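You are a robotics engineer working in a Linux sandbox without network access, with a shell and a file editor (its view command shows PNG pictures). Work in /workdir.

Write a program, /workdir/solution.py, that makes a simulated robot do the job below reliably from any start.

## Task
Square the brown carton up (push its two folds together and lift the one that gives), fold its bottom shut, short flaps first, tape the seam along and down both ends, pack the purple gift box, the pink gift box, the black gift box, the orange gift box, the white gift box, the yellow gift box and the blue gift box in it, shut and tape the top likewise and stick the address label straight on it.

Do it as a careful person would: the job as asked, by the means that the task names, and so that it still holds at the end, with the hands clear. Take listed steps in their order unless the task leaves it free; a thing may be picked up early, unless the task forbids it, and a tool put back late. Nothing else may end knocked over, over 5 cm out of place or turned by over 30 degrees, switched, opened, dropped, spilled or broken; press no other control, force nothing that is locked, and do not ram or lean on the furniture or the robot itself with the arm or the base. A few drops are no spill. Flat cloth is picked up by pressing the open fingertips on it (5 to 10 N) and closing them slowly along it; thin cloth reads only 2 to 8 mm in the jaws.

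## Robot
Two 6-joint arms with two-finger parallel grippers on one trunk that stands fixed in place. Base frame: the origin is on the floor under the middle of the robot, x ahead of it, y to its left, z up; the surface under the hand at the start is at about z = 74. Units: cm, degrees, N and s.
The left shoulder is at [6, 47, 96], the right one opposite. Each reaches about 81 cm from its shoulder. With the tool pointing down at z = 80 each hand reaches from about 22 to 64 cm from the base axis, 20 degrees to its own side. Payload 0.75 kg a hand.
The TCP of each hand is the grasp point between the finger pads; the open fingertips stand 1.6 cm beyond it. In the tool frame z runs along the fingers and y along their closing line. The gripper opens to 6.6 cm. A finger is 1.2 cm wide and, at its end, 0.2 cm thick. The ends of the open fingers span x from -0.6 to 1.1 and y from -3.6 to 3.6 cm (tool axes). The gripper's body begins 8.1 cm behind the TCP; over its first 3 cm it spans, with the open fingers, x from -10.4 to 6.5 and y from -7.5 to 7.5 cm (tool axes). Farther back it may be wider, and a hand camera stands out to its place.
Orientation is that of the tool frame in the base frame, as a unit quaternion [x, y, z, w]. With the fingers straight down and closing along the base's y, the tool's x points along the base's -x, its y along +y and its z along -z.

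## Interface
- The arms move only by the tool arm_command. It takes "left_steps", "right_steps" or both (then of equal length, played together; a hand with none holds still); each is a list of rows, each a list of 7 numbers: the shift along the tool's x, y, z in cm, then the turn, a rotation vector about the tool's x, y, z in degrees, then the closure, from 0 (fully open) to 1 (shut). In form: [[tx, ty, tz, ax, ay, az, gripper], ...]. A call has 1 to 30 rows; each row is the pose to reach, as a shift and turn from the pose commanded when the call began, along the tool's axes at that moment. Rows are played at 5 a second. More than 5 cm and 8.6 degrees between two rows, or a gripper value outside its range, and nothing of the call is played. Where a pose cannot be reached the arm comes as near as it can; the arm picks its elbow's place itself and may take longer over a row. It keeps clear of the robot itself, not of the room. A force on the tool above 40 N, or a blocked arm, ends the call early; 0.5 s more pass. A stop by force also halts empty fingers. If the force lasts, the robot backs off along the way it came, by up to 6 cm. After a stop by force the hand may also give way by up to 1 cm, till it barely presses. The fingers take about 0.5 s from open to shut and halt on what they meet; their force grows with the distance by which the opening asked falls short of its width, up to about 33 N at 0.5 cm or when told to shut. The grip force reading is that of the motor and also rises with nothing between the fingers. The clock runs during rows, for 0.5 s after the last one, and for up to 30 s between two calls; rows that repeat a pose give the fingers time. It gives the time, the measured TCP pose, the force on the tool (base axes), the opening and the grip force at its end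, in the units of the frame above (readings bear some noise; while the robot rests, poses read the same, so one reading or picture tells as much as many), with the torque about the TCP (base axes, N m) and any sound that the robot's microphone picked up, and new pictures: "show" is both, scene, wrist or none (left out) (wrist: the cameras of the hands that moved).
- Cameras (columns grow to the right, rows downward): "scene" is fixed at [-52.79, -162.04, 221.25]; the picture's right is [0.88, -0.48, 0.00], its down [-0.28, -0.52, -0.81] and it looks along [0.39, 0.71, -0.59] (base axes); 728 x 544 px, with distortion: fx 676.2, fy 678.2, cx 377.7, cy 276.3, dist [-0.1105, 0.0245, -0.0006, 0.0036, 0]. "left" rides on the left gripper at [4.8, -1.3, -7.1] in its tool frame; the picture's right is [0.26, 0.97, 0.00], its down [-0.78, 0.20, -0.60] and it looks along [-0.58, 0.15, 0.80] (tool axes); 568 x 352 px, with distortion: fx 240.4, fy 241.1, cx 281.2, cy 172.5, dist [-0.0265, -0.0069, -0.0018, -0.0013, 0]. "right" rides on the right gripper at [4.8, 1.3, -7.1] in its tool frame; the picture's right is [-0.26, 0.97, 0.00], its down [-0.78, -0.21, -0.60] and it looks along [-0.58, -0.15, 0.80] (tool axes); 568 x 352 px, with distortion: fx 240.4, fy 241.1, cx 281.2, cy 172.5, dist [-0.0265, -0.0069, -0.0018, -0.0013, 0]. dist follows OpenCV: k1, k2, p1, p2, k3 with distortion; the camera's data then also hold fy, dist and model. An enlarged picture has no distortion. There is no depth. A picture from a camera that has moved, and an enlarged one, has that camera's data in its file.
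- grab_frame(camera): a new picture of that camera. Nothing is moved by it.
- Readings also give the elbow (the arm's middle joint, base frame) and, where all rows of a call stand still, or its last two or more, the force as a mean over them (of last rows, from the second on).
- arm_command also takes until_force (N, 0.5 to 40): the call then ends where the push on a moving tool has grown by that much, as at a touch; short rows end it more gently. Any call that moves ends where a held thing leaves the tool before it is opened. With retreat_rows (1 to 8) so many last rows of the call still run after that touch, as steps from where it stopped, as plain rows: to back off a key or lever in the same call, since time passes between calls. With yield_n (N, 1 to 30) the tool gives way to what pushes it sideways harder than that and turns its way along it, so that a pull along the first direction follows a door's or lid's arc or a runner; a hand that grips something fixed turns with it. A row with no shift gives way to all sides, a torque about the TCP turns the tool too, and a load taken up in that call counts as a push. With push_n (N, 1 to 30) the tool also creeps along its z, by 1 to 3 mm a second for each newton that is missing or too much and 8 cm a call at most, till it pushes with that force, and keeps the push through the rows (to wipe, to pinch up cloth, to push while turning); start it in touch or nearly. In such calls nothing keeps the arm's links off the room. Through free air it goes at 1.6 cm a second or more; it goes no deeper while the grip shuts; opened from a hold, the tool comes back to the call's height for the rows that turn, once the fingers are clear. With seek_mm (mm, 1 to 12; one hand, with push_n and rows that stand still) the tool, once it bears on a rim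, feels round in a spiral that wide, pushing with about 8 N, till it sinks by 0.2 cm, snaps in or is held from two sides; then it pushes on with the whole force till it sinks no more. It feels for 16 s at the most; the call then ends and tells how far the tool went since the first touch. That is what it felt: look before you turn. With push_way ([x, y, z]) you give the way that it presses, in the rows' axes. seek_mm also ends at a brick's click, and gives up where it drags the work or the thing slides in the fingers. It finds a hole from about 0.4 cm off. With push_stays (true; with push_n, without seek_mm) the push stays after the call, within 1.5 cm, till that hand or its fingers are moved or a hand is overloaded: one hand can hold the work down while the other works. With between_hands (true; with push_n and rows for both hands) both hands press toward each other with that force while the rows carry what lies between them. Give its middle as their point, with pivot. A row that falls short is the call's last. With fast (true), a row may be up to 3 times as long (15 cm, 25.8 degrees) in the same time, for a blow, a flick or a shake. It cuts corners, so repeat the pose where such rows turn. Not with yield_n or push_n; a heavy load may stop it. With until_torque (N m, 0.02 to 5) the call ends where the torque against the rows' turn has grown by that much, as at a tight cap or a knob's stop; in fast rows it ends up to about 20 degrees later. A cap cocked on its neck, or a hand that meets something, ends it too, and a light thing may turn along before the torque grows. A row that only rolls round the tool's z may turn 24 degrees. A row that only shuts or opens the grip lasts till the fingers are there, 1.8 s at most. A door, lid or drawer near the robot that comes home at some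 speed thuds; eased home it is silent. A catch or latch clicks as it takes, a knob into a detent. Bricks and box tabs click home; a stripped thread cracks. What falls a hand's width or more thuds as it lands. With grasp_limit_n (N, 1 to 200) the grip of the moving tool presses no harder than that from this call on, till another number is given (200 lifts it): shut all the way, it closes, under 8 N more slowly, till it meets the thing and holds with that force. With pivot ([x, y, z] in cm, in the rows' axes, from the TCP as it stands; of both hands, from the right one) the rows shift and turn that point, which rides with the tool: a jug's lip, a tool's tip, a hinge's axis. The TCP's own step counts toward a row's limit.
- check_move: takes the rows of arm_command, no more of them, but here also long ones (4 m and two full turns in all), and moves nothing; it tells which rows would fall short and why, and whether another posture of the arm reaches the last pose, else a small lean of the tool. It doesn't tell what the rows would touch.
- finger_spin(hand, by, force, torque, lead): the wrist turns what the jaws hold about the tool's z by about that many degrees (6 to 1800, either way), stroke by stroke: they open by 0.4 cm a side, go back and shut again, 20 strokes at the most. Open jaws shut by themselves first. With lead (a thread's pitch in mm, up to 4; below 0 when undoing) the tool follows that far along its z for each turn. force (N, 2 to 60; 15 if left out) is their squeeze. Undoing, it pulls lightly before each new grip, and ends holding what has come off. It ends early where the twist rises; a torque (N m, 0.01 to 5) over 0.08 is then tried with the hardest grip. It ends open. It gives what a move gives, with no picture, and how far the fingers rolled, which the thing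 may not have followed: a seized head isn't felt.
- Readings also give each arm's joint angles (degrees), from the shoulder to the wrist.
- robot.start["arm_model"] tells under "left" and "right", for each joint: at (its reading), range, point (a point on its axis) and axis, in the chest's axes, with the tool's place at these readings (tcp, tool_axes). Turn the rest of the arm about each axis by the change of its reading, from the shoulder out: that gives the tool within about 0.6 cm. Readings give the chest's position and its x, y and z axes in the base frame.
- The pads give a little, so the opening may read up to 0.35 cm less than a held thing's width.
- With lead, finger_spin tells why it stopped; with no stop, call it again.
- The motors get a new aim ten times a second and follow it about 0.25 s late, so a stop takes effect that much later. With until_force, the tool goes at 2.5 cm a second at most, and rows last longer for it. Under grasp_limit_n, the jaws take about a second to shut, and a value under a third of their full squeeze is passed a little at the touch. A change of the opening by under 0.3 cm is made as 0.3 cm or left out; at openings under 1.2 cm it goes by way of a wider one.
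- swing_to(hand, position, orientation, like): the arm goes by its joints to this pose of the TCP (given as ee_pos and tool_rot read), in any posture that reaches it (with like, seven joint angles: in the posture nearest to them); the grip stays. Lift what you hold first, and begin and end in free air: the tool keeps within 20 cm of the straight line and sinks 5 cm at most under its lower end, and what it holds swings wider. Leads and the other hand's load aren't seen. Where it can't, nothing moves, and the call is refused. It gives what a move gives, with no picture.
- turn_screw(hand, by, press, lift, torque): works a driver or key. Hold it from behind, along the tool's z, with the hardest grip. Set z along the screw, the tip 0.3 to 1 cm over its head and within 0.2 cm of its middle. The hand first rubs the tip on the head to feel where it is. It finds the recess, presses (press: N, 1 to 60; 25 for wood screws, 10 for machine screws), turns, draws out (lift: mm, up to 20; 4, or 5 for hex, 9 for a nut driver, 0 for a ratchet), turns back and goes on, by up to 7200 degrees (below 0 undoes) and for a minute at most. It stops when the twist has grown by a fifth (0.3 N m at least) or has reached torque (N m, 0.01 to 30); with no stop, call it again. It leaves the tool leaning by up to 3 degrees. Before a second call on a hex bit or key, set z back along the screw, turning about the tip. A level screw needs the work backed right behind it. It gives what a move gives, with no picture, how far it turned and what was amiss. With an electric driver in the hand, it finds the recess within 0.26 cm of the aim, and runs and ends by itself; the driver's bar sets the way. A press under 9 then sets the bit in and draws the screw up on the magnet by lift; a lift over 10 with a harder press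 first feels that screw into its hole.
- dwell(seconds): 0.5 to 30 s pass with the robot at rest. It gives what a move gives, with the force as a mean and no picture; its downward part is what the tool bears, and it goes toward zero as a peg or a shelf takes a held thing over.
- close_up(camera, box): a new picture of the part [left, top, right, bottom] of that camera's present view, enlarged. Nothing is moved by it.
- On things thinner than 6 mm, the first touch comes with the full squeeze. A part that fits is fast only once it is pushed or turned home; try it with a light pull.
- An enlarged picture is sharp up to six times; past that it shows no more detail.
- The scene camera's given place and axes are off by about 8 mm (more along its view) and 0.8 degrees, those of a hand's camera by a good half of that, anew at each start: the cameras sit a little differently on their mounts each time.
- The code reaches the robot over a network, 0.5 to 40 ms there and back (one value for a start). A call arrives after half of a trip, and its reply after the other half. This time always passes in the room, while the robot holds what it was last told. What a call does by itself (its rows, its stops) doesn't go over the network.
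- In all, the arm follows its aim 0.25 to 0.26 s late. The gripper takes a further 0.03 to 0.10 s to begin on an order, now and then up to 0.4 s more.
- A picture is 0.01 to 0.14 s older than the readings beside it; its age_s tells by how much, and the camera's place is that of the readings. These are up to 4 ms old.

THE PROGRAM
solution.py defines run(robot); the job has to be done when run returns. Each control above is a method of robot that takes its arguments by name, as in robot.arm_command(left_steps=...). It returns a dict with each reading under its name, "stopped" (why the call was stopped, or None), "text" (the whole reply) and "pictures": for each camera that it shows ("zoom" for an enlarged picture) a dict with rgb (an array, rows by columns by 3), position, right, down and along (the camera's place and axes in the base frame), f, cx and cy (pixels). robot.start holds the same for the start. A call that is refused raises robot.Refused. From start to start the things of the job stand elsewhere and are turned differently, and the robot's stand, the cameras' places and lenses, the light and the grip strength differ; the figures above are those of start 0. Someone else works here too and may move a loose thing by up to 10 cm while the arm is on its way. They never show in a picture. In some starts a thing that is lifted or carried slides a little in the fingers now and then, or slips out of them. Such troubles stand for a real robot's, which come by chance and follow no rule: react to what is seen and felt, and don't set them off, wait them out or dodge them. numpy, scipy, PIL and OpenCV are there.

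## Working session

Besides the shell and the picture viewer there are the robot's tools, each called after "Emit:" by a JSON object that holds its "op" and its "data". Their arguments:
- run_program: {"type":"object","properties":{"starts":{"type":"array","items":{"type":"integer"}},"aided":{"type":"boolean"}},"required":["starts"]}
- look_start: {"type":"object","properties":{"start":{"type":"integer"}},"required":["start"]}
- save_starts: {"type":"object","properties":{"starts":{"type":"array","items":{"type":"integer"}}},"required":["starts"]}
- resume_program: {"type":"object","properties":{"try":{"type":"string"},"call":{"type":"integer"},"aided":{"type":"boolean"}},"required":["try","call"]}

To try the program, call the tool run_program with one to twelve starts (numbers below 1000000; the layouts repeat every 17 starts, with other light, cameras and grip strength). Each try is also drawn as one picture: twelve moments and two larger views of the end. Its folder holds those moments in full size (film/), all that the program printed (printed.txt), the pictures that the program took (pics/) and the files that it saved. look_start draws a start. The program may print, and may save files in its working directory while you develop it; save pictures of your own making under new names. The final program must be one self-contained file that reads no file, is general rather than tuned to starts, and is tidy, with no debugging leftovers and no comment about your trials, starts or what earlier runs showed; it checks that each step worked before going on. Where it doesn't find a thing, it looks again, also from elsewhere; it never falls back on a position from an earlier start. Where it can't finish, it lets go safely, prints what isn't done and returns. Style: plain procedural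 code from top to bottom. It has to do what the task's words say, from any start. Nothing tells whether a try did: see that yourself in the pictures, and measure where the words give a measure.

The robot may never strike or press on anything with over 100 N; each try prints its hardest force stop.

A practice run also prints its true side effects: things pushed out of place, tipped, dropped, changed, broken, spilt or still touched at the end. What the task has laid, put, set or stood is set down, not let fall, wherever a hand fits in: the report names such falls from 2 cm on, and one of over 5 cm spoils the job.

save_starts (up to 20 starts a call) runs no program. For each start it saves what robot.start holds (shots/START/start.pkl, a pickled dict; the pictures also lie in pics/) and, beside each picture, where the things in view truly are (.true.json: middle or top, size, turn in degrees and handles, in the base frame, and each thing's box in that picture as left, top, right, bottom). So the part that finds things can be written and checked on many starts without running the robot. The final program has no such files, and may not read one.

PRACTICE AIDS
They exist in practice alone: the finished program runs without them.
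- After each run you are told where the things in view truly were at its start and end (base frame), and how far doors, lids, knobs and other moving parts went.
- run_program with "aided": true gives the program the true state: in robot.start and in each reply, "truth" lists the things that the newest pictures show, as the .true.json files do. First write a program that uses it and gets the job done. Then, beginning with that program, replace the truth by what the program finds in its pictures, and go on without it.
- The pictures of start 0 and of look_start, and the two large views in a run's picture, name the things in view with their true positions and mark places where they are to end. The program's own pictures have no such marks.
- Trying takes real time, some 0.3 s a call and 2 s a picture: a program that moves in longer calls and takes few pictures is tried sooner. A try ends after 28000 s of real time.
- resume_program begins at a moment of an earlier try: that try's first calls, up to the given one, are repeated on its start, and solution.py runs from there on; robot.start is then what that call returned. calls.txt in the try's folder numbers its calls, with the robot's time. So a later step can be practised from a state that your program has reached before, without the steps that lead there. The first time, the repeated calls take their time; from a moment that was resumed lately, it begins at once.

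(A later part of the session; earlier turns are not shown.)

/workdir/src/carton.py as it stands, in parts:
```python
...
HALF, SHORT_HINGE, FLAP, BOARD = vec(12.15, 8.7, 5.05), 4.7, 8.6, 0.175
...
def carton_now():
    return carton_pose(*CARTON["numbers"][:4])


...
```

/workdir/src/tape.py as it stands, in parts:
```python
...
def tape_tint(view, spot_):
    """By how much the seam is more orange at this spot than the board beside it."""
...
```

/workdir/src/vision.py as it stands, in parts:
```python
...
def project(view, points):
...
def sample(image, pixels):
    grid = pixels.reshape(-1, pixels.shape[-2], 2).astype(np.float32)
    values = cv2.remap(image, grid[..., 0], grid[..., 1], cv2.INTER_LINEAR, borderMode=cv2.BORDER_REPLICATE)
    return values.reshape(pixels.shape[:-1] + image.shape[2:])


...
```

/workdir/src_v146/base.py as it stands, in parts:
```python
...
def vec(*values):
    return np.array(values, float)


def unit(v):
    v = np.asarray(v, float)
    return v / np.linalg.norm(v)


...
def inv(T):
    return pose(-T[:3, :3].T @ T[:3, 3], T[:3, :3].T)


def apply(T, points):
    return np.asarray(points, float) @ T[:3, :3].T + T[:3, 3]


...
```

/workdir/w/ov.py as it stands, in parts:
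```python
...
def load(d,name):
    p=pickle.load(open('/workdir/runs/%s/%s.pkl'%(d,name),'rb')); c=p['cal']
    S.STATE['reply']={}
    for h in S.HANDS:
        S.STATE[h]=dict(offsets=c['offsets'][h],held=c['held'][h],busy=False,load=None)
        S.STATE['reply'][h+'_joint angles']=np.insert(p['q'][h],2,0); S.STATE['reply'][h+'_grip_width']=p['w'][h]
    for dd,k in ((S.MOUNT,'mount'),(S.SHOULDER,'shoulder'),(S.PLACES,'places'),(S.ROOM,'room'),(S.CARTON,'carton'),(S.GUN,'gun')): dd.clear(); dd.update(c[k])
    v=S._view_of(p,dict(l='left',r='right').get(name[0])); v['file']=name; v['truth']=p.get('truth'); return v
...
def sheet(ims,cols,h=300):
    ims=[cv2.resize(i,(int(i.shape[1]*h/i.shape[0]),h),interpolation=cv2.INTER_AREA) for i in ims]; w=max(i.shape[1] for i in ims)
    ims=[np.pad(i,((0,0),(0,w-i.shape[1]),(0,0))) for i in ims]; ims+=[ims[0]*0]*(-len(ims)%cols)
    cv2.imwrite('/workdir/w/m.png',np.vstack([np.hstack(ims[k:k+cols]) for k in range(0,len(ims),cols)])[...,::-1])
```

```bash
cd /workdir; cat src/survey.py
```

```text
# ---------------------------------------------------------------- looking and finding

GIFTS = ("purple", "pink", "black", "orange", "white", "yellow", "blue")
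MODELS = dict({name: gift_solids for name in GIFTS}, carton=flat_solids, gun=lying_gun_solids, feeder=feeder_solids, easel=easel_solids)
PLACES, GUN = {}, {}
GREY = vec(-0.18, 0.28)
TINTS = dict(purple=(0.19, 0.86, -0.3), pink=(0.18, 0.42, 0.2), black=(-0.15, 0.27, -1.0), orange=(0.42, -0.55, -0.25),
             white=(-0.19, 0.3, 0.4), yellow=(-0.13, -0.6, 0.2), blue=(-0.4, 0.8, -0.1))
OUTLINES = dict(gun=(5.0, range(-180, 180, 4), 1.0), feeder=(7.4, range(-180, 180, 4), 0.95), carton=(1.1, range(-130, -49, 2), 0.7))
RIG_SPREAD = vec(0.8, 0.8, 1.5, 0.9, 0.9, 0.9, *[0.4, 0.4, 0.6, 2.0, 2.0, 2.2, 0.6, 0.4, 0.3, 0.4, 0.4, 0.7, 0.6, 0.6, 0.6] * 2)
CELL = 0.25
PLAN = np.stack(np.meshgrid(np.arange(16, 84, CELL), np.arange(-66, 60, CELL), [0.0], indexing="ij"), -1)[:, :, 0]


def look(hand):
    return view_of(call("grab_frame", camera=hand)["pictures"][hand], hand)


def zoom(point, radius):
    """An enlarged picture of the scene camera around this point."""
    whole = dict(STATE["scene"], eye=eye_of(STATE["scene"]))
    size = vec(*whole["rgb"].shape[1::-1])
    half = np.minimum(size / size[1] * radius * scale_at(whole, point), size / 2 - 1)
    middle = np.clip(project(whole, point)[0], half, size - 1 - half)
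    box = np.round([middle - half, middle + half]).astype(int).ravel().tolist()
    return view_of(call("close_up", camera="scene", box=box)["pictures"]["zoom"])


def peek(hand, target, bearing=0.0, tilt=15.0, roll=0.0, distance=30.0):
    """Aims the hand's camera at the target, leaning `tilt` toward a bearing counted from the shoulder's, if it can, and takes a picture."""
    outward = bearing_of(target - SHOULDER[hand])
    ways = []
    for share, more, further in [(s, m, f) for s, m in ((1, 0), (0.6, 0), (0.6, 15), (0.3, 30), (0, 45)) for f in (0, -5, 6)]:
        along = unit(lean(heading(outward + bearing * SIDE[hand]), tilt * share) + heading(outward) * np.tan(np.radians(more)))
        point = MOUNT[hand][:3, 3] + unit((-0.25, 0, 1)) * (distance + further)
        ways.append([put(point, target, facing(hand, target, along, roll * SIDE[hand]))])
    merit, _, _, q = rate(hand, ways, reach=8.0, gap=BERTH)
    if merit > 0:
        travel(hand, q)
    return look(hand)


def stand_aside(hand, points):
    """Parks the arm where it hides the fewest of these points from the scene camera."""
    eye, gaps = eye_of(STATE["scene"])[:3, 3], gauge(hand)
    lines = (points - eye) / np.linalg.norm(points - eye, axis=1)[:, None]

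    def cost(q):
        balls = arm_balls(hand, q)
        centres = balls[:, :3] - eye
        covered = ((centres ** 2).sum(1) - (lines @ centres.T) ** 2 < balls[:, 3] ** 2).any(1)
        return covered.mean() + sweep(joints(hand), q) / 2000

    parks = [vec(waist, shoulder, pitch - shoulder, 0, 175 - pitch, 0) for waist in (-30, -10, 10, 35)
             for shoulder in (-50, -25, 0) for pitch in (60, 80, 100)]
    travel(hand, min((q for q in parks if gaps(q).min() > BERTH), key=cost, default=joints(hand)))


def landmarks(view):
    """The lines of sight, in the camera's frame, of small features in the picture, and a code for each."""
    grey = cv2.createCLAHE(2.0, (4, 4)).apply(cv2.cvtColor(view["rgb"], cv2.COLOR_RGB2GRAY))
    free = cv2.resize(cv2.erode((view["arms"] > 900).astype(np.uint8), None), grey.shape[::-1], interpolation=cv2.INTER_NEAREST)
    points, codes = cv2.SIFT_create(900, contrastThreshold=0.02, enable_precise_upscale=True).detectAndCompute(grey, free)
    return rays(dict(view, eye=np.eye(4)), [point.pt for point in points]), np.sqrt(codes / codes.sum(1)[:, None])


def crossings(views, pairs, lines):
    """For pairs of lines of sight: by how many pixels they miss each other, how far out, and where."""
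    eyes, focals = (np.array(values)[pairs] for values in zip(*[(view["eye"], min(view["focal"][0], 600)) for view in views]))
    ways, base = np.einsum("nkij,nkj->nki", eyes[..., :3, :3], lines), eyes[:, 1, :3, 3] - eyes[:, 0, :3, 3]
    across = np.cross(ways[:, 0], ways[:, 1])
    sines = np.linalg.norm(across, axis=1) + 1e-9
    ranges = np.einsum("nki,ni->nk", np.cross(base[:, None], ways[:, ::-1]), across) / sines[:, None] ** 2
    gaps = (base * across).sum(1) / sines / (np.linalg.norm(ranges / focals, axis=1) + 1e-9)
    return gaps, ranges, eyes[:, 0, :3, 3] + ranges[:, :1] * ways[:, 0]


def pair_up(views):
    """The features that two views share: the numbers of the views, and the two lines of sight."""
    marks, found = [landmarks(view) for view in views], []
    for i, (lines, codes) in enumerate(marks):
        for j, (other_lines, other_codes) in enumerate(marks[:i] if views[i]["hand"] else []):
            unlike = 1 - codes @ other_codes.T
            best, least = unlike.argmin(1), np.partition(unlike, 1, axis=1)
            sure = (least[:, 0] < 0.64 * least[:, 1]) & (unlike.argmin(0)[best] == np.arange(len(codes)))
            found += [(i, j, *lines[k], *other_lines[best[k]]) for k in np.flatnonzero(sure)]
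    pairs, lines = np.array(found)[:, :2].astype(int), np.array(found)[:, 2:].reshape(-1, 2, 3)
    gaps, ranges, points = crossings(views, pairs, lines)
    keep = (np.abs(gaps) < 40) & (ranges > 8).all(1) & (np.abs(points - (55, -10, 88)) < (50, 100, 35)).all(1)
    return pairs[keep], lines[keep]


def rig(views, errors):
    """Puts these errors of the scene camera, the arms and their cameras into force."""
    mount_cameras()
    MOUNT["scene"] = STATE["scene"]["given"] @ nudge(errors[:6]) @ inv(STATE["scene"]["given"])
    for hand, numbers in zip(HANDS, errors[6:36].reshape(2, 15)):
        STATE[hand]["offsets"], MOUNT[hand] = numbers[:6], MOUNT[hand] @ nudge(numbers[9:])
        SHOULDER[hand] = SHOULDER_PLAN * (1, SIDE[hand], 1) + numbers[6:9]
    for view in views:
        view["eye"] = eye_of(view)


def plan_edges(views, height, others, cells):
    """The edges that the views agree on at this height over the table, on a part of the plan."""
    points, sums, weights = PLAN[cells] + (TABLE + height) * UP, 0.0, 3.0
    for view in views:
        pixels, seen = sight(view, points.reshape(-1, 3))
        coarse = points[::3, ::3]
        behind = hidden(coarse.reshape(-1, 3), view["eye"][:3, 3], others, skin=-0.3).reshape(coarse.shape[:2])
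        seen = seen.reshape(points.shape[:2]) & ~behind.repeat(3, 0).repeat(3, 1)[:len(points), :points.shape[1]]
        offsets = view["eye"][:3, 3] - points
        sharpness = np.minimum(view["focal"][0] * offsets[..., 2] / (offsets ** 2).sum(2), 5).astype(np.float32)
        weight = cv2.erode(seen.astype(np.uint8), np.ones((7, 7))) * sharpness ** 2
        sums = sums + edge_maps(sample(view["tone"], pixels.reshape(points.shape[:2] + (2,))), 1) * weight
        weights = weights + weight
    return sums / weights / 255


def spot(views, model, height, yaws, others, near=(50, 0), reach=70, count=1):
    """The likeliest places of a thing, by the outline of its top faces at about this height; each with its score."""
    rims = [(a, b) for solid in model(0, 0, 0) for a, b in zip(solid.reshape(-1, 3), np.roll(solid, -1, 1).reshape(-1, 3))
            if abs(a[2] - TABLE - height) + abs(b[2] - TABLE - height) < 1.6]
    marks = np.array([(a + (b - a) * (k + 0.5) / n, b - a)
                      for a, b in rims for n in [int(np.ceil(np.linalg.norm(b - a) / 0.9))] for k in range(n)])
    rim = int(np.linalg.norm(marks[:, 0, :2], axis=1).max() / CELL) + 2
    middle = (np.asarray(near[:2]) - PLAN[0, 0, :2]) / CELL
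    cells = tuple(slice(max(0, int(m - reach / CELL) - rim), int(m + reach / CELL) + rim) for m in middle)
    maps = np.pad(plan_edges(views, height, others, cells), ((0, 0), (rim, rim), (rim, rim)))
    rows, columns = PLAN[cells].shape[:2]
    best, headings = np.zeros((rows, columns)), np.zeros((rows, columns))
    for yaw in yaws:
        points, along = (marks @ rot_z(yaw).T).transpose(1, 0, 2)
        scores = sum(maps[sector, i:i + rows, j:j + columns]
                     for sector, (i, j, _) in zip(sectors_of(along[:, 1::-1]), np.round(points / CELL).astype(int) + rim)) / len(marks)
        best, headings = np.maximum(best, scores), np.where(scores > best, yaw, headings)
    best[np.linalg.norm(PLAN[cells][..., :2] - near[:2], axis=2) > reach] = 0
    found = []
    for _ in range(count):
        cell = np.unravel_index(best.argmax(), best.shape)
        found.append((vec(*PLAN[cells][cell][:2], headings[cell]), best[cell]))
        best[np.linalg.norm(PLAN[cells] - PLAN[cells][cell], axis=2) < 4] = 0
    return found


def seeing(views, point, others):
    """The views that show this point best."""
    views = [view for view in views if sight(view, point)[1][0] and not hidden(point[None], view["eye"][:3, 3], others)[0]]
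    return sorted(views, key=lambda view: -scale_at(view, point) * unit(view["eye"][:3, 3] - point)[2])[:6]


def tints_at(view, points):
    """Redness, blueness and lightness at those of these points that show, and whether each is free of glare."""
    pixels, seen = sight(view, points)
    colours = view["tone"][pixels[seen, 1].round().astype(int), pixels[seen, 0].round().astype(int)] ** 2
    logs = np.log(colours + 4)
    return np.column_stack([logs[:, 0] - logs[:, 1], logs[:, 2] - logs[:, 1], logs.mean(1)]), colours.max(1, initial=0) < 250


def is_brown(tints):
    return (tints[:, 0] > 0.03) & (tints[:, 1] < -0.12)


def gift_tint(views, place, others):
    """The tint of a gift box, set against the table's."""
    T, found, weights = gift_pose(*place), [], []
    skin = [rot_z(90 * k) @ point for k in range(4) for point in ((1.8, 1.8, 3.8), (1.9, 0, 3.8), (2.5, -1.3, 2.4), (2.5, 1.3, 2.4))]
    for view in views:
        points = apply(T, skin)
        tints, fair = tints_at(view, points[~hidden(points, view["eye"][:3, 3], gift_solids(*place) + list(others))])
        table = tints_at(view, PLAN[30:200:8, 56:-56:8].reshape(-1, 3) + TABLE * UP)[0]
        brown = table[is_brown(table)]
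        found.append(tints - (np.median(brown, 0) if len(brown) > 10 else vec(0.2, -0.35, 5.0)))
        weights.append(0.15 + fair)
    return np.average(np.vstack(found), 0, np.concatenate(weights))


def unlikeness(tint, colour):
    """How far a tint is from the colour, which may show paler or deeper."""
    hue, light = np.array(TINTS[colour][:2]) - GREY, TINTS[colour][2]
    depth = np.clip((tint[:2] - GREY) @ hue / (hue @ hue), 0.6, 1.6)
    off = (tint[:2] - GREY - depth * hue) / (0.07 + 0.1 * depth * np.linalg.norm(hue))
    return np.sqrt(off @ off + ((tint[2] - light) / 0.35) ** 2)


def find_gifts(views, names, others, near=(50, 0), reach=70, lies=((),)):
    """The places of those of these gift boxes that show. A lie may tell that a box is tipped and, in the carton, how high it is."""
    fits, boxes = [], []
    for lie in lies:
        model = lambda *place: gift_solids(*place, *lie)
        top = model(0, 0, 0)[0][..., 2].max()
        for rough, score in spot(views, model, top - TABLE, range(0, 180 if any(lie[:1]) else 90, 6), others, near, reach, len(names) + 5):
            best = seeing(views, vec(*rough[:2], top + 0.1), others)
            if best and score > 0.25 and in_carton(rough) == (len(lie) > 1):
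                place, _, share = fit_edges(best, lambda x: model(*x), rough, (1, 1, 10), (4, 3, 2), others=others)
                fits.append((vec(*place, *lie), score + share, gift_tint(best, (*place, *lie), others)))
    for fit in sorted(fits, key=lambda fit: -fit[1]):
        boxes += [fit] * all(np.linalg.norm(fit[0][:2] - box[0][:2]) > 3 for box in boxes)
    merits = np.array([[score - 0.12 * unlikeness(tint, name) for _, score, tint in boxes] + [0.8] * len(names) for name in names])
    return {names[i]: boxes[k][0] for i, k in zip(*linear_sum_assignment(merits, maximize=True)) if k < len(boxes)}


def find(views, name, others, near=(50, 0), reach=70):
    """The place of the tape gun, the feeder or the flat carton, or None. At a short reach it cannot have turned much."""
    height, yaws, least = OUTLINES[name]
    yaws, found = yaws if reach > 3 else PLACES[name][2] + np.arange(-12, 13, 2), []
    for rough, score in spot(views, MODELS[name], height, yaws, others, near, reach, 3 if reach > 3 else 1):
        fits = [fit_edges(views, lambda x: MODELS[name](*x), rough, (1, 1, 5), reaches, others=others)
                for reaches in ((4, 3, 2), (14, 9, 6, 4, 3, 2))]
        place, _, share = max(fits, key=lambda fit: fit[2])
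        found.append((score + share + (handle_redness(views, place) / 2 if name == "gun" else 0), place))
    merit, place = max(found, key=lambda item: item[0])
    return place if merit > least else None


def gun_colours(view):
    """How red and how orange each pixel is, from 0 to 1."""
    logs = np.log(view["tone"].reshape(-1, 3) ** 2 + 4)
    tints = logs[:, ::2] - logs[:, 1:2]
    red, blue = (tints - (np.median(tints[is_brown(tints)], 0) if is_brown(tints).any() else (0.2, -0.35))).T
    redness = np.clip((red - 0.25) / 0.25, 0, 1) * np.clip(blue / 0.15 + 1, 0, 1)
    orangeness = np.clip((red - 0.5 * blue - 0.15) / 0.2, 0, 1) * (1 - redness)
    return cv2.GaussianBlur(np.column_stack([redness, orangeness]).reshape(view["rgb"].shape[:2] + (2,)), (0, 0), 2)


def colour_scores(views, maps, points, kinds):
    """For each row of points, how well the views show them red (kind 0) or orange (kind 1)."""
    total = 0.0
    for view, colours in zip(views, maps):
        pixels, seen = sight(view, points.reshape(-1, 3))
        columns, rows = pixels.astype(int).T
        total = total + seen * (colours[rows, columns, np.tile(kinds, len(points))] - 0.3)
    return (total.reshape(points.shape[:2]) / len(views) - (points[..., 2] < TABLE - 0.5)).mean(1)


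def handle_redness(views, place):
    points = apply(gun_pose(*place), [HANDLE + (x, y, 1.2) for x in np.arange(-5.5, 3, 2) for y in (-0.4, 0, 0.4)])
    views = [view for view in views if sight(view, points)[1].any()]
    return colour_scores(views, map(gun_colours, views), points[None], [0] * len(points))[0] if views else 0.0


def gun_by_colour(views, maps, handles, lie):
    """The two poses of the tape gun that suit its colours best, with their scores;
    the search begins from this lie and these places of the handle."""
    red = [HANDLE + (x, y, z) for x in (-5.8, -2, 2, 5.8) for y in (-0.8, 0.8) for z in (-1.2, 1.2)]
    rim = [ROLL + 4.8 * heading(angle) + z * UP for angle in (30, 60, 90, 120, 150, 250, 290) for z in (-1.9, 1.9)]
    orange = rim + [ROLLER + (x, y, z) for x, y in ((0, 1), (-3, 4.6)) for z in (-1.9, 1.9)]
    skin, kinds, chance = np.array(red + orange) - HANDLE, [0] * len(red) + [1] * len(orange), np.random.default_rng(0)
    rated = lambda places, turns: colour_scores(views, maps, places[:, None] + skin @ turns.transpose(0, 2, 1), kinds)
    places, turns = handles.repeat(30, 0), np.array([gun_pose(0, 0, 12 * k, *lie)[:3, :3] for k in range(30)] * len(handles))
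    best = np.argsort(-rated(places, turns))[:12]
    for step in np.geomspace(1.5, 0.2, 14):
        tries = step * chance.normal(size=(12, 40, 6)) * (np.arange(40) > 0)[:, None]
        places = (places[best, None] + tries[..., :3]).reshape(-1, 3)
        turns = turns[best].repeat(40, 0) @ from_rotvec(tries[..., 3:].reshape(-1, 3) * (12, 5, 5))
        scores = rated(places, turns)
        best = scores.reshape(-1, 40).argmax(1) + 40 * np.arange(12)
    return [(pose(places[k], turns[k]) @ pose(-HANDLE), scores[k]) for k in best[np.argsort(-scores[best])[:2]]]


def find_fallen_gun(views, others):
    """The place of the tape gun, however it has come to lie, or None."""
    maps, fits = [gun_colours(view) for view in views], []
    cells = (PLAN[::5, ::5].reshape(-1, 1, 3) + np.arange(TABLE + 1, TABLE + 25, 1.25)[:, None] * UP).reshape(-1, 3)
    handles = cells[np.argsort(-colour_scores(views, maps, cells[:, None], [0]))[:300]]
    for lie in ((0, 0), (0, 180), (3, 90), (50, -90), (-20, -90)):
        for G, score in gun_by_colour(views, maps, handles, lie):
            for _ in range(2):
                numbers, _, share = fit_edges(views, lambda x: gun_solids(G @ nudge(x)), np.zeros(6), (1, 1, 1, 15, 6, 6),
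                                              (12, 7, 4, 2), others=others)
                G = G @ nudge(numbers)
            fits.append((share, score, G))
    share, score, G = max(fits, key=lambda fit: fit[0] + 3 * fit[1])
    place = vec(*G[:2, 3], *Rotation.from_matrix(G[:3, :3]).as_euler("ZYX", degrees=True), G[2, 3] - TABLE - 2.9)
    print("fallen", place.round(1), " ".join("%.2f/%.2f" % fit[:2] for fit in sorted(fits, key=lambda fit: -fit[0] - 3 * fit[1])[:4]))
    return None if share < 0.5 or score < 0.05 else place[:3] if (np.abs(place[3:]) < (6, 10, 1.2)).all() else place


def find_things(views):
    """Notes the places of the things that show, the large ones first, since they hide the others."""
    rough = search(views, easel_solids, varied(vec(68, -4, 0), 2, range(-24, 25, 4)), 16, 1.5)[0]
    rough = search(views, easel_solids, varied(rough, 2, range(-3, 4)), 2, 0.5)[0]
    PLACES.clear()
    PLACES["easel"] = fit_edges(views, lambda x: easel_solids(*x), rough, (1, 1, 3))[0]
    for name in ("feeder", "gun", "carton"):
        others = solids_at(PLACES) + stand_solids()
        PLACES.update(find_gifts(views, GIFTS, others) if name == "carton" else {})
        place = find(views, name, others)
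        PLACES.update({} if place is None else {name: place})


def solids_at(places):
    return [solid for name, place in places.items() for solid in MODELS[name](*place)]


def calibrate(views):
    """Learns how the arms and the cameras are off from what the views share, finds the things, and fits all of it at once."""
    errors = np.zeros(36)
    rig(views, errors)
    pairs, lines = pair_up(views)

    def misses(numbers):
        rig(views, numbers)
        return crossings(views, pairs, lines)[0]

    def model(numbers):
        rig(views, numbers)
        PLACES.update(zip(list(PLACES), numbers[36:].reshape(-1, 3)))
        return solids_at(PLACES)

    for width in (20, 12, 8, 5, 3, 2, 1.5, 1, 1):
        errors = improve(misses, errors, np.zeros(36), RIG_SPREAD, 2 / (width ** 2 + 1), [width] * 4)[0]
    rig(views, errors)
    find_things(views)
    places = np.concatenate(list(PLACES.values()))
    return fit_edges(views, model, np.concatenate([errors, places]), np.concatenate([RIG_SPREAD, [3, 3, 5] * len(PLACES)]),
                     (4, 3, 2, 2), others=stand_solids(), ties=lambda: crossings(views, pairs, lines)[0])[2]


def front_edge(views):
    """How far ahead of the robot the table's top begins."""
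    rows = PLAN[:90:2, 160:-160:8] + TABLE * UP
    brown = [np.concatenate([is_brown(tints_at(view, row[~hidden(row, view["eye"][:3, 3], stand_solids() + solids_at(PLACES))])[0])
                             for view in views]) for row in rows]
    balance = np.cumsum([0.0] + [0.5 - row.mean() if len(row) else 0.0 for row in brown])
    return rows[0, 0, 0] + 2 * CELL * balance.argmax()


def note(name, place):
    """Notes where a thing is, for the eyes and for the arms."""
    PLACES[name] = place
    ROOM[name] = MODELS[name](*place)
    if name == "gun":
        G = gun_pose(*place)
        ROOM[name] = [block(G, (-15.4, -3, -2.9), (-2, -0.4, 1.7)), block(G, (9, -6.4, -2.9), (15.4, -0.5, 2.7))]
        ROOM[name] += [block(G @ pose(ROLL, rot_z(30 * k)), (-5.3, -1.5, -2.9), (5.3, 1.5, 2.5)) for k in range(6)]
    if name == "easel":
        ROOM[name].append(block(flat_pose(*place), (7, -21, 0), (15, 21, 13)))


def survey():
    """Looks at the table from many sides, finds everything and learns how the arms and cameras are off."""
    STATE["scene"] = view_of(STATE["robot"].start["pictures"]["scene"])
    ROOM["unseen"] = [block(np.eye(4), (10, -90, 70), (90, 60, TABLE + 8)),
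                      block(pose((57, 0, TABLE), rot_y(26)), (0, -38, 0), (20, 28, 32))]
    for hand in HANDS:
        stand_aside(hand, PLAN[28:228:16, 46:-30:16].reshape(-1, 3) + TABLE * UP)
    views = [view_of(call("grab_frame", camera="scene")["pictures"]["scene"])]
    views += [zoom(vec(x, y, TABLE + 2), 23) for x, y in ((42, 35), (42, 0), (50, -38))]
    styles = ((0, 5, 0), (0, 25, -60), (70, 35, 70), (150, 25, 100), (-60, 30, 20), (-70, 30, -100), (0, 25, 0), (100, 35, -70))
    spots = dict(left=((30, 36), (50, 42), (36, 28), (42, 32), (52, 18), (40, 10), (38, 0), (34, 14)),
                 right=((32, -46), (62, -42), (44, -42), (48, -46), (56, -18), (42, -14), (38, -4), (36, -20)))
    for hand in HANDS:
        park = joints(hand)
        views += [peek(hand, vec(*spot_, TABLE + 2), *style) for spot_, style in zip(spots[hand], styles)]
        travel(hand, park)
    for more in ((), ((64, 40), (70, -42), (26, 20), (26, -30)), ((70, 25), (56, -55), (40, 50), (28, -2), (56, 5))):
        for hand in HANDS if more else ():
            park = joints(hand)
            views += [peek(hand, vec(x, y, TABLE + 2), tilt=25) for x, y in more if y * SIDE[hand] > 0]
            travel(hand, park)
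        if calibrate(views) > 0.4 and len(PLACES) == len(MODELS):
            break
    else:
        raise Trouble("could not make out the %s" % (", ".join(name for name in MODELS if name not in PLACES) or "table"))
    del ROOM["unseen"]
    STATE["edge"] = front_edge(views)
    for name, place in PLACES.items():
        note(name, place)
    GUN["home"] = PLACES["gun"]
    for hand in HANDS:
        swing(hand, joints(hand))
```

Emit:
{"op": "resume_program", "data": {"try": "147_start407", "call": 536}}

```text
start 407: the program ran to its end; ended at 848 s after 13 calls; force stops 0; side effects: none; picture: runs/149_start407/film.png
truly, at the start (base frame, cm): brown carton middle [41.7, 14.0, 74.2], turned -99.0 degrees; purple gift box middle [33.9, 35.4, 75.9], turned 133.0 degrees; brown carton inside top [37.3, 14.7, 82.8], turned -99.0 degrees; pink gift box middle [23.8, 7.2, 75.9], turned -96.0 degrees; black gift box middle [44.5, 51.4, 75.9], turned -22.0 degrees; orange gift box middle [29.5, 48.3, 75.9], turned -25.0 degrees; white gift box middle [72.1, -32.2, 75.9], turned 28.0 degrees; yellow gift box middle [51.0, -40.5, 75.9], turned 69.0 degrees; blue gift box middle [61.6, -37.9, 75.9], turned 155.0 degrees; address label middle [62.4, 30.8, 81.5], turned -97.0 degrees; brown carton left wall middle [42.3, 17.4, 74.9], turned to 2.0 degrees (shut 90.0, open 0.0); brown carton left bottom flap middle [33.4, 18.9, 74.9], turned to 0.0 degrees (shut 90.0, open 0.0); brown carton left top flap middle [51.2, 16.0, 74.9], turned to 0.0 degrees (shut 90.0, open 0.0); label feeder middle [65.0, 30.4, 77.7], turned -97.0 degrees; brown carton back bottom flap middle [29.7, -1.2, 75.2], turned to 0.0 degrees (shut 90.0, open 0.0);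 brown carton front bottom flap middle [32.5, 15.5, 74.2], turned to 0.0 degrees (shut 90.0, open 0.0)
truly, at the end (base frame, cm): brown carton middle [43.0, 3.8, 79.2], turned -50.0 degrees; address label middle [62.4, 30.8, 81.5], turned -97.0 degrees; brown carton left wall middle [28.8, 7.4, 79.2], turned to 87.7 degrees (shut 90.0, open 0.0); brown carton left top flap middle [31.6, 4.2, 83.9], turned to 90.0 degrees (shut 90.0, open 0.0); red tape gun middle [39.5, -24.2, 76.9], turned 0.0 degrees; brown carton right wall middle [44.3, -11.4, 79.2], turned to 87.7 degrees (shut 90.0, open 0.0); brown carton right top flap middle [41.5, -8.2, 82.9], turned to 103.3 degrees (shut 90.0, open 0.0); brown carton left bottom flap middle [31.6, 4.2, 74.5], turned to 89.7 degrees (shut 90.0, open 0.0); brown carton front top flap middle [39.7, 1.1, 84.3], turned to 90.2 degrees (shut 90.0, open 0.0); brown carton back top flap middle [33.4, -5.0, 84.3], turned to 90.2 degrees (shut 90.0, open 0.0); brown carton front bottom flap middle [39.7, 1.1, 74.2], turned to 90.0 degrees (shut 90.0, open 0.0); brown carton back wall middle [30.0, -7.7, 79.2], turned to 92.3 degrees (shut 90.0, open 0.0); leaflet middle [71.5, -3.7, 87.3], turned -106.0 degrees; tall bronze bearing middle [41.2, -57.0, 75.3], turned -90.0 degrees; dark bearing cap middle [52.7, -57.5, 74.9], turned -87.0 degrees; red spring middle [31.7, -57.0, 75.0], turned -90.0 degrees
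truly, parts that move: brown carton left wall turns from 90 (shut) to 0 (open) degrees: 2 at the start, 2 to 135 on the way, 87.7 at the end; brown carton left bottom flap turns from 90 (shut) to 0 (open) degrees: 0 at the start, 0 to 162.1 on the way, 89.7 at the end; brown carton left top flap turns from 90 (shut) to 0 (open) degrees: 0 at the start, 0 to 100.1 on the way, 90 at the end; brown carton back bottom flap turns from 90 (shut) to 0 (open) degrees: 0 at the start, -4.2 to 90.6 on the way, 90 at the end; brown carton front bottom flap turns from 90 (shut) to 0 (open) degrees: 0 at the start, -1.5 to 90.6 on the way, 90 at the end; brown carton back wall turns from 90 (shut) to 0 (open) degrees: 178 at the start, 45 to 178 on the way, 92.3 at the end; brown carton back top flap turns from 90 (shut) to 0 (open) degrees: 0 at the start, -80.3 to 90.6 on the way, 90.2 at the end; brown carton front top flap turns from 90 (shut) to 0 (open) degrees: 0 at the start, -79.2 to 90.3 on the way, 90.2 at the end
```

```bash
cd /workdir; ls runs/149_start407 runs/149_start407/pics | head -60; cat runs/149_start407/printed.txt; cat w/ends.py; cat w/ov.py; cat src/dev.py
```

```text
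runs/149_start407:
calls.txt
ck549.pkl
film
film.png
l540.pkl
l540.png
l545.pkl
l545.png
log.pkl
pics
printed.txt
r542.pkl
r542.png
r547.pkl
r547.png
r549.pkl
r549.png
solution.py
z543.pkl
z543.png

runs/149_start407/pics:
583_zoom.json
583_zoom.png
587_left.json
587_left.png
589_right.json
589_right.png
590_zoom.json
590_zoom.png
592_left.json
592_left.png
594_right.json
594_right.png
596_right.json
596_right.png
inspect [ 37.   -2.3 -51.1  -2.2  87.1  88.3  87.4 101.4] [np.float64(0.52)]
tape {'left': True, 'right': False, 'top': True}
['right']
CHECKPOINT 549
                                                                                                                                                                                                                                                                                                                                                                                                                                                                                                                                                                                                                                                                                                                                                                                                                                                                                                                                                                                                                                                                                                                                                                                                                                                                                                                                                                                                                                                                                                                                                                                                                                                                                                                                                                                                                                                                                                       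                                                                                                                                                                                                                                                                                                                                                                                                                                                                                                                                                                                                                                                                                             
"""ends.py RUNDIRS... : rectified end walls after each taping -> w/m.png"""
import sys,glob,os,pickle,numpy as np,cv2
sys.path.insert(0,'/workdir/w'); import ov; from ov import S
def wall(v,C,s):
    yy,zz=np.meshgrid(np.arange(-9.5,9.5,0.1),np.arange(1.5,-8,-0.1))
    P=S.apply(C,np.stack([np.full(yy.shape,s*(S.HALF[0]+0.18)),s*yy,S.TOP+zz],-1).reshape(-1,3))
    px,seen=S.sight(v,P); n=C[:3,0]*s; d=v['eye'][:3,3]-P.mean(0)
    im=S.sample(v['rgb'],S.project(v,P).reshape(*yy.shape,2))
    return seen.mean()**2*max(0,n@S.unit(d))*min(S.scale_at(v,P.mean(0)),9),im
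rows=[]
for d in sys.argv[1:]:
    d=os.path.basename(d); names=sorted((os.path.basename(f)[:-4] for f in glob.glob('/workdir/runs/%s/[lrz][0-9]*.pkl'%d)),key=lambda n:int(n[1:]))
    sessions,cur,had=[],None,False
    for n in names:
        c=pickle.load(open('/workdir/runs/%s/%s.pkl'%(d,n),'rb'))['cal']
        if 'gun' not in c['places'] and c['gun'].get('home') is not None: had,cur=True,None; continue
        if had and c['carton']['taped']: cur=[]; sessions.append(cur); had=False
        if cur is not None and not c['carton']['lying'] and len(cur)<10 and (not cur or int(n[1:])-int(cur[-1][1:])<6): cur.append(n)
    ims=[]
    for ses in sessions:
        ov.load(d,ses[min(5,len(ses)-1)]); C=S.carton_now(); vs=[ov.load(d,n) for n in ses[2:]]
        if not vs: continue
        for s in (-1,1):
            (q,im),v=max(((wall(v,C,s),v) for v in vs),key=lambda t:t[0][0]); im=im.copy()
            for z in (0,2,4,6): cv2.line(im,(0,15+10*z),(8,15+10*z),(0,255,0))
            cv2.putText(im,'%s %s %s'%(d.split('start')[1],'LR'[s>0],v['file']),(12,90),0,0.4,(0,0,255),1); ims.append(im)
    rows+=ims
ov.sheet(rows,8,95)
"""ov.py RUNDIR 'model code' names... : overlay of solids on saved views -> w/m.png"""
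import sys,pickle,numpy as np,cv2
sys.path.insert(0,'/workdir'); import solution as S
def load(d,name):
    p=pickle.load(open('/workdir/runs/%s/%s.pkl'%(d,name),'rb')); c=p['cal']
    S.STATE['reply']={}
    for h in S.HANDS:
        S.STATE[h]=dict(offsets=c['offsets'][h],held=c['held'][h],busy=False,load=None)
        S.STATE['reply'][h+'_joint angles']=np.insert(p['q'][h],2,0); S.STATE['reply'][h+'_grip_width']=p['w'][h]
    for dd,k in ((S.MOUNT,'mount'),(S.SHOULDER,'shoulder'),(S.PLACES,'places'),(S.ROOM,'room'),(S.CARTON,'carton'),(S.GUN,'gun')): dd.clear(); dd.update(c[k])
    v=S._view_of(p,dict(l='left',r='right').get(name[0])); v['file']=name; v['truth']=p.get('truth'); return v
def draw(v,solids,others=()):
    im=v['rgb'].copy(); c=S.corners_of(solids); m=S.edge_marks(solids,v,5,others); pts=S.marked(c,m); px,seen=S.sight(v,pts)
    for p in px[seen]: cv2.circle(im,(int(round(p[0])),int(round(p[1]))),1,(0,255,0),-1)
    cv2.putText(im,v['file'],(4,16),0,0.6,(255,255,0),2); return im
def sheet(ims,cols,h=300):
    ims=[cv2.resize(i,(int(i.shape[1]*h/i.shape[0]),h),interpolation=cv2.INTER_AREA) for i in ims]; w=max(i.shape[1] for i in ims)
    ims=[np.pad(i,((0,0),(0,w-i.shape[1]),(0,0))) for i in ims]; ims+=[ims[0]*0]*(-len(ims)%cols)
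    cv2.imwrite('/workdir/w/m.png',np.vstack([np.hstack(ims[k:k+cols]) for k in range(0,len(ims),cols)])[...,::-1])


import pickle, os, glob, copy
from PIL import Image
np.set_printoptions(precision=2, suppress=True, linewidth=200)
DEV = dict(n=0, log=[])
_call = call

def call(name, **arguments):
    reply = _call(name, **arguments)
    DEV["n"] += 1
    if reply.get("stopped") and name != "arm_command": print(DEV["n"], name, "stopped", reply["stopped"])
    if reply.get("truth"): DEV["truth"] = reply["truth"]
    return reply

_move = move
def move(*a, **k):
    ok = _move(*a, **k)
    r = STATE["reply"]
    for h in HANDS:
        if k.get(h) is not None and ok:
            s = STATE[h]
            DEV["log"].append((h, s["q"], posture(h, s["aim"], s["q"])[0], posture(h, at(h), s["q"])[0], s["slack"], r[h + "_wrist_force"], r[h + "_ft_torque"], DEV["n"], s["load"]))
    return ok

def show(h, tag=""):
    r = STATE["reply"]; T = at(h); A = goal(h)
    print(DEV["n"], tag, h[0], "pos", T[:3, 3].round(1), "lag", lag(h).round(1), "rot", rotvec(T[:3, :3] @ A[:3, :3].T).round(1), "F", np.round(r[h + "_wrist_force"]), "w", r[h + "_grip_width"], "q", joints(h).round().astype(int))

def dproject(p, X):
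    d = np.atleast_2d(X) - p["position"]
    z = d @ p["along"]
    x, y = d @ p["right"] / z, d @ p["down"] / z
    return np.column_stack([p["cx"] + p["f"] * x, p["cy"] + p.get("fy", p["f"]) * y])

def snap(cam, name=None, box=None):
    r = call("grab_frame", camera=cam) if box is None else call("close_up", camera=cam, box=[int(b) for b in box])
    p = next(iter(r["pictures"].values()))
    name = "%s%03d" % (name or cam[0], DEV["n"])
    Image.fromarray(p["rgb"]).save(name + ".png")
    pickle.dump(p | {"truth": r.get("truth"), "tools": {h: at(h) for h in HANDS}, "q": {h: motor_angles(h) for h in HANDS}, "w": {h: opening(h) for h in HANDS}, "slack": {h: STATE[h]["slack"] for h in HANDS}}, open(name + ".pkl", "wb"))
    return p

def dzoom(X, radius=25):
    p = DEV.get("scene") or STATE["robot"].start["pictures"]["scene"]
    u, v = dproject(p, X)[0]
    r = radius * p["f"] / np.linalg.norm(X - p["position"])
    return snap("scene", "z", [max(0, u - r * 1.33), max(0, v - r), min(727, u + r * 1.33), min(543, v + r)])

def things():
    t = DEV.get("truth") or STATE["robot"].start["truth"]
    return t["things"] if isinstance(t, dict) else t

def truth(name):
    return next((x for x in things() if x["name"] == name), None)

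def angles(X=None, radius=25):
    snap("scene") if X is None else dzoom(np.asarray(X, float), radius)
    short = lambda s: "".join(w[0] for w in s.replace("brown carton", "").replace("bottom", "B").replace("top", "T").replace("flap", "").replace("wall", "W").replace("red tape", "").split()) or "C"
    print("   ", DEV["n"], "; ".join("%s %s" % (short(x["name"]), "%d" % x["now"] if "now" in x else (x.get("centre", x.get("top")), x.get("yaw"), x.get("tilt"))) for x in sorted(things(), key=lambda x: x["name"]) if "carton" in x["name"] or "tape" in x["name"]))

_view_of = view_of
def view_of(picture, hand=None):
    v = _view_of(picture, hand)
    name = "%s%03d" % (hand[0] if hand else "S" if "dist" in picture and np.any(picture["dist"]) else "z", DEV["n"])
    if "robot" in STATE and DEV.get("save", True):
        pickle.dump(picture | {"truth": DEV.get("truth"), "q": {h: motor_angles(h) for h in HANDS}, "w": {h: opening(h) for h in HANDS}, "cal": calib()}, open(name + ".pkl", "wb"))
        Image.fromarray(picture["rgb"]).save(name + ".png")
    v["file"] = name
    return v

def calib():
    return copy.deepcopy(dict(mount=MOUNT, shoulder=SHOULDER, offsets={h: STATE[h]["offsets"] for h in HANDS}, places=PLACES, room=ROOM, carton=CARTON, gun=GUN, held={h: STATE[h]["held"] for h in HANDS}))

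def versus():
    """Found places against the truth."""
    T = {t["name"]: t for t in things()}; out = []
    for n, p in PLACES.items():
        t = next((t for k, t in T.items() if "yaw" in t and "centre" in t and (k == "brown carton" if n == "carton" else n + " gift" in k if n in GIFTS else k.endswith(n))), None)
        if t: out.append("%s %.1f %.1f %.0f" % (n[:3], p[0] - t["centre"][0], p[1] - t["centre"][1], wrap(p[2] - t["yaw"], 90 if n in GIFTS else 360)))
    print("   vs truth:", "; ".join(out))

def checkpoint(**extra):
    keep = {k: v for k, v in STATE.items() if k != "robot"}
    keep["reply"] = {k: v for k, v in keep["reply"].items() if k != "pictures"}
    pickle.dump(dict(state=keep, n=DEV["n"], truth=DEV.get("truth"), scene=DEV.get("scene") or STATE["robot"].start["pictures"]["scene"], extra=extra, cal=calib()), open("ck%d.pkl" % DEV["n"], "wb"))
    print("CHECKPOINT", DEV["n"])

def resume(robot, run, n):
    c = pickle.load(open("/workdir/runs/%03d_start%s/ck%d.pkl" % (run, DEV.get("start") or os.getcwd().split("start")[-1], n), "rb"))
    if "state" in c: STATE.update(c["state"])
    else:
        STATE["reply"] = c["last"]
        for h in HANDS: STATE[h] = dict(q=c["q"][h], grip=c["grip"][h], load=None, slack=c["slack"][h], goal=c["goal"][h], aim=c["aim"][h])
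    STATE["robot"] = robot
    for h in HANDS: STATE[h].setdefault("busy", False); STATE[h].setdefault("gift", None)
    if "cal" in c:
        for d, k in ((MOUNT, "mount"), (SHOULDER, "shoulder"), (PLACES, "places"), (ROOM, "room"), (CARTON, "carton"), (GUN, "gun")): d.update(c["cal"].get(k, {}))
    DEV.update(n=c["n"], scene=c["scene"], truth=c.get("truth"))
    return c["extra"]

def run(robot):
    try:
        trial(robot)
    except (Trouble, robot.Refused) as e:
        import traceback; print("TROUBLE", DEV["n"], e, [f.name for f in traceback.extract_tb(e.__traceback__)][2:]); checkpoint(); snap("scene"); clear_away()
    pickle.dump(DEV["log"], open("log.pkl", "wb"))
    print(" " * 2500)

def state(tag=""):
    """The carton as believed, against the truth."""
    print(tag, "believed", CARTON["numbers"].round(1))
    angles(carton_now()[:3, 3], 28)

def start_or_resume(robot, run=None, n=None):
    if run: return resume(robot, run, n)
    begin(robot); mount_cameras(); furnish()
    STATE["scene"] = view_of(robot.start["pictures"]["scene"])
    survey(); GUN['home'] = PLACES['gun']; checkpoint()

if False:
    _roll = roll
    def roll(*places):
        for p in (places if DEV.get("slow") else [None]):
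            _roll(*([p] if p else places)); C = inv(carton_now()); K0 = gun_in_tool(*GUN["seat"])
            print("  ", DEV["n"], "cmd", np.round(p or places[-1], 1), "read", (apply(C @ at("right") @ K0, ROLLER) - TOP * UP).round(1), "w", opening("right"), "left lag", (C[:3, :3] @ lag("left")).round(1))

def gifts_truth(names=GIFTS):
    C = inv(carton_now()); out = []
    for n in names:
        t = truth(n + " gift box")
        if t: out.append("%s %s y%d t%d" % (n[:3], apply(C, t["centre"]).round(1), wrap(t["yaw"] - CARTON["numbers"][2], 90), t.get("tilt", 0)))
    t = truth("brown carton inside")
    print("   in C:", "; ".join(out), t and (apply(C, t["top"]).round(1), t["yaw"]))


NAMES = "lay_ready square stand_up crease_short_flaps fold_long_flaps tape_shut tip_over stand_up pack_all fold_top_flaps tape_shut stick_label".split()
def whole(robot, run=None, n=None, last=99):
    first = (start_or_resume(robot, run, n) or {}).get("step", 0)
    if not run and robot.start.get('truth'): versus()
    for k, step in list(enumerate(NAMES))[first:last]:
        DEV["step"] = step
        globals()[step]()
        print("==", k, step, "t=%d" % STATE["reply"]["time_s"], end=" "); checkpoint(step=k + 1)
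    if last == 99: clear_away()
    print("ALL DONE")
```

```bash
cd /workdir; cat > w/wall.py <<'EOF'
"""wall.py RUN end names... : rectified end wall + per-row tints"""
import sys,numpy as np,cv2
sys.path.insert(0,'/workdir/w'); import ov; from ov import S
np.set_printoptions(precision=2,suppress=True,linewidth=220)
d,s=sys.argv[1],int(sys.argv[2]); ims=[]
ov.load(d,sys.argv[-1]); C=S.carton_now()
for n in sys.argv[3:]:
    v=ov.load(d,n); C=S.carton_now()
    yy,zz=np.meshgrid(np.arange(-9.5,9.5,0.1),np.arange(1.5,-8,-0.1))
    P=S.apply(C,np.stack([np.full(yy.shape,s*(S.HALF[0]+0.18)),s*yy,S.TOP+zz],-1).reshape(-1,3))
    im=S.sample(v['rgb'],S.project(v,P).reshape(*yy.shape,2)).copy()
    for z in (0,2,4,6): cv2.line(im,(0,15+10*z),(8,15+10*z),(0,255,0))
    ims+= [v['rgb'],im]
    edge=S.vec(s*(S.HALF[0]+S.BOARD),0,S.TOP)
    print(n, round(s*S.unit(S.apply(S.inv(C),v['eye'][:3,3])-edge)[0],2), np.array([S.tape_tint(v,edge-z*S.UP) for z in np.arange(0.8,5.05,0.2)]))
ov.sheet(ims,2,260)
EOF
python3 w/wall.py 149_start407 1 r542 z543 r547 r549
```

```text
r542 -0.13 [0.16 0.15 0.15 0.1  0.   0.   0.   0.   0.   0.   0.   0.   0.   0.   0.   0.   0.   0.   0.   0.   0.   0.  ]
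z543 -0.3 [0.21 0.   0.   0.   0.   0.   0.   0.   0.   0.   0.   0.   0.   0.   0.   0.   0.   0.   0.   0.   0.   0.  ]
r547 0.83 [0.1  0.09 0.08 0.08 0.07 0.07 0.06 0.06 0.04 0.04 0.04 0.05 0.06 0.05 0.05 0.06 0.07 0.09 0.1  0.12 0.13 0.14]
r549 0.65 [ 0.25  0.25  0.26  0.24  0.23  0.23  0.22  0.2   0.2   0.19  0.18  0.16  0.16  0.15  0.16  0.16 -0.01  0.   -0.    0.01  0.02  0.02]
```

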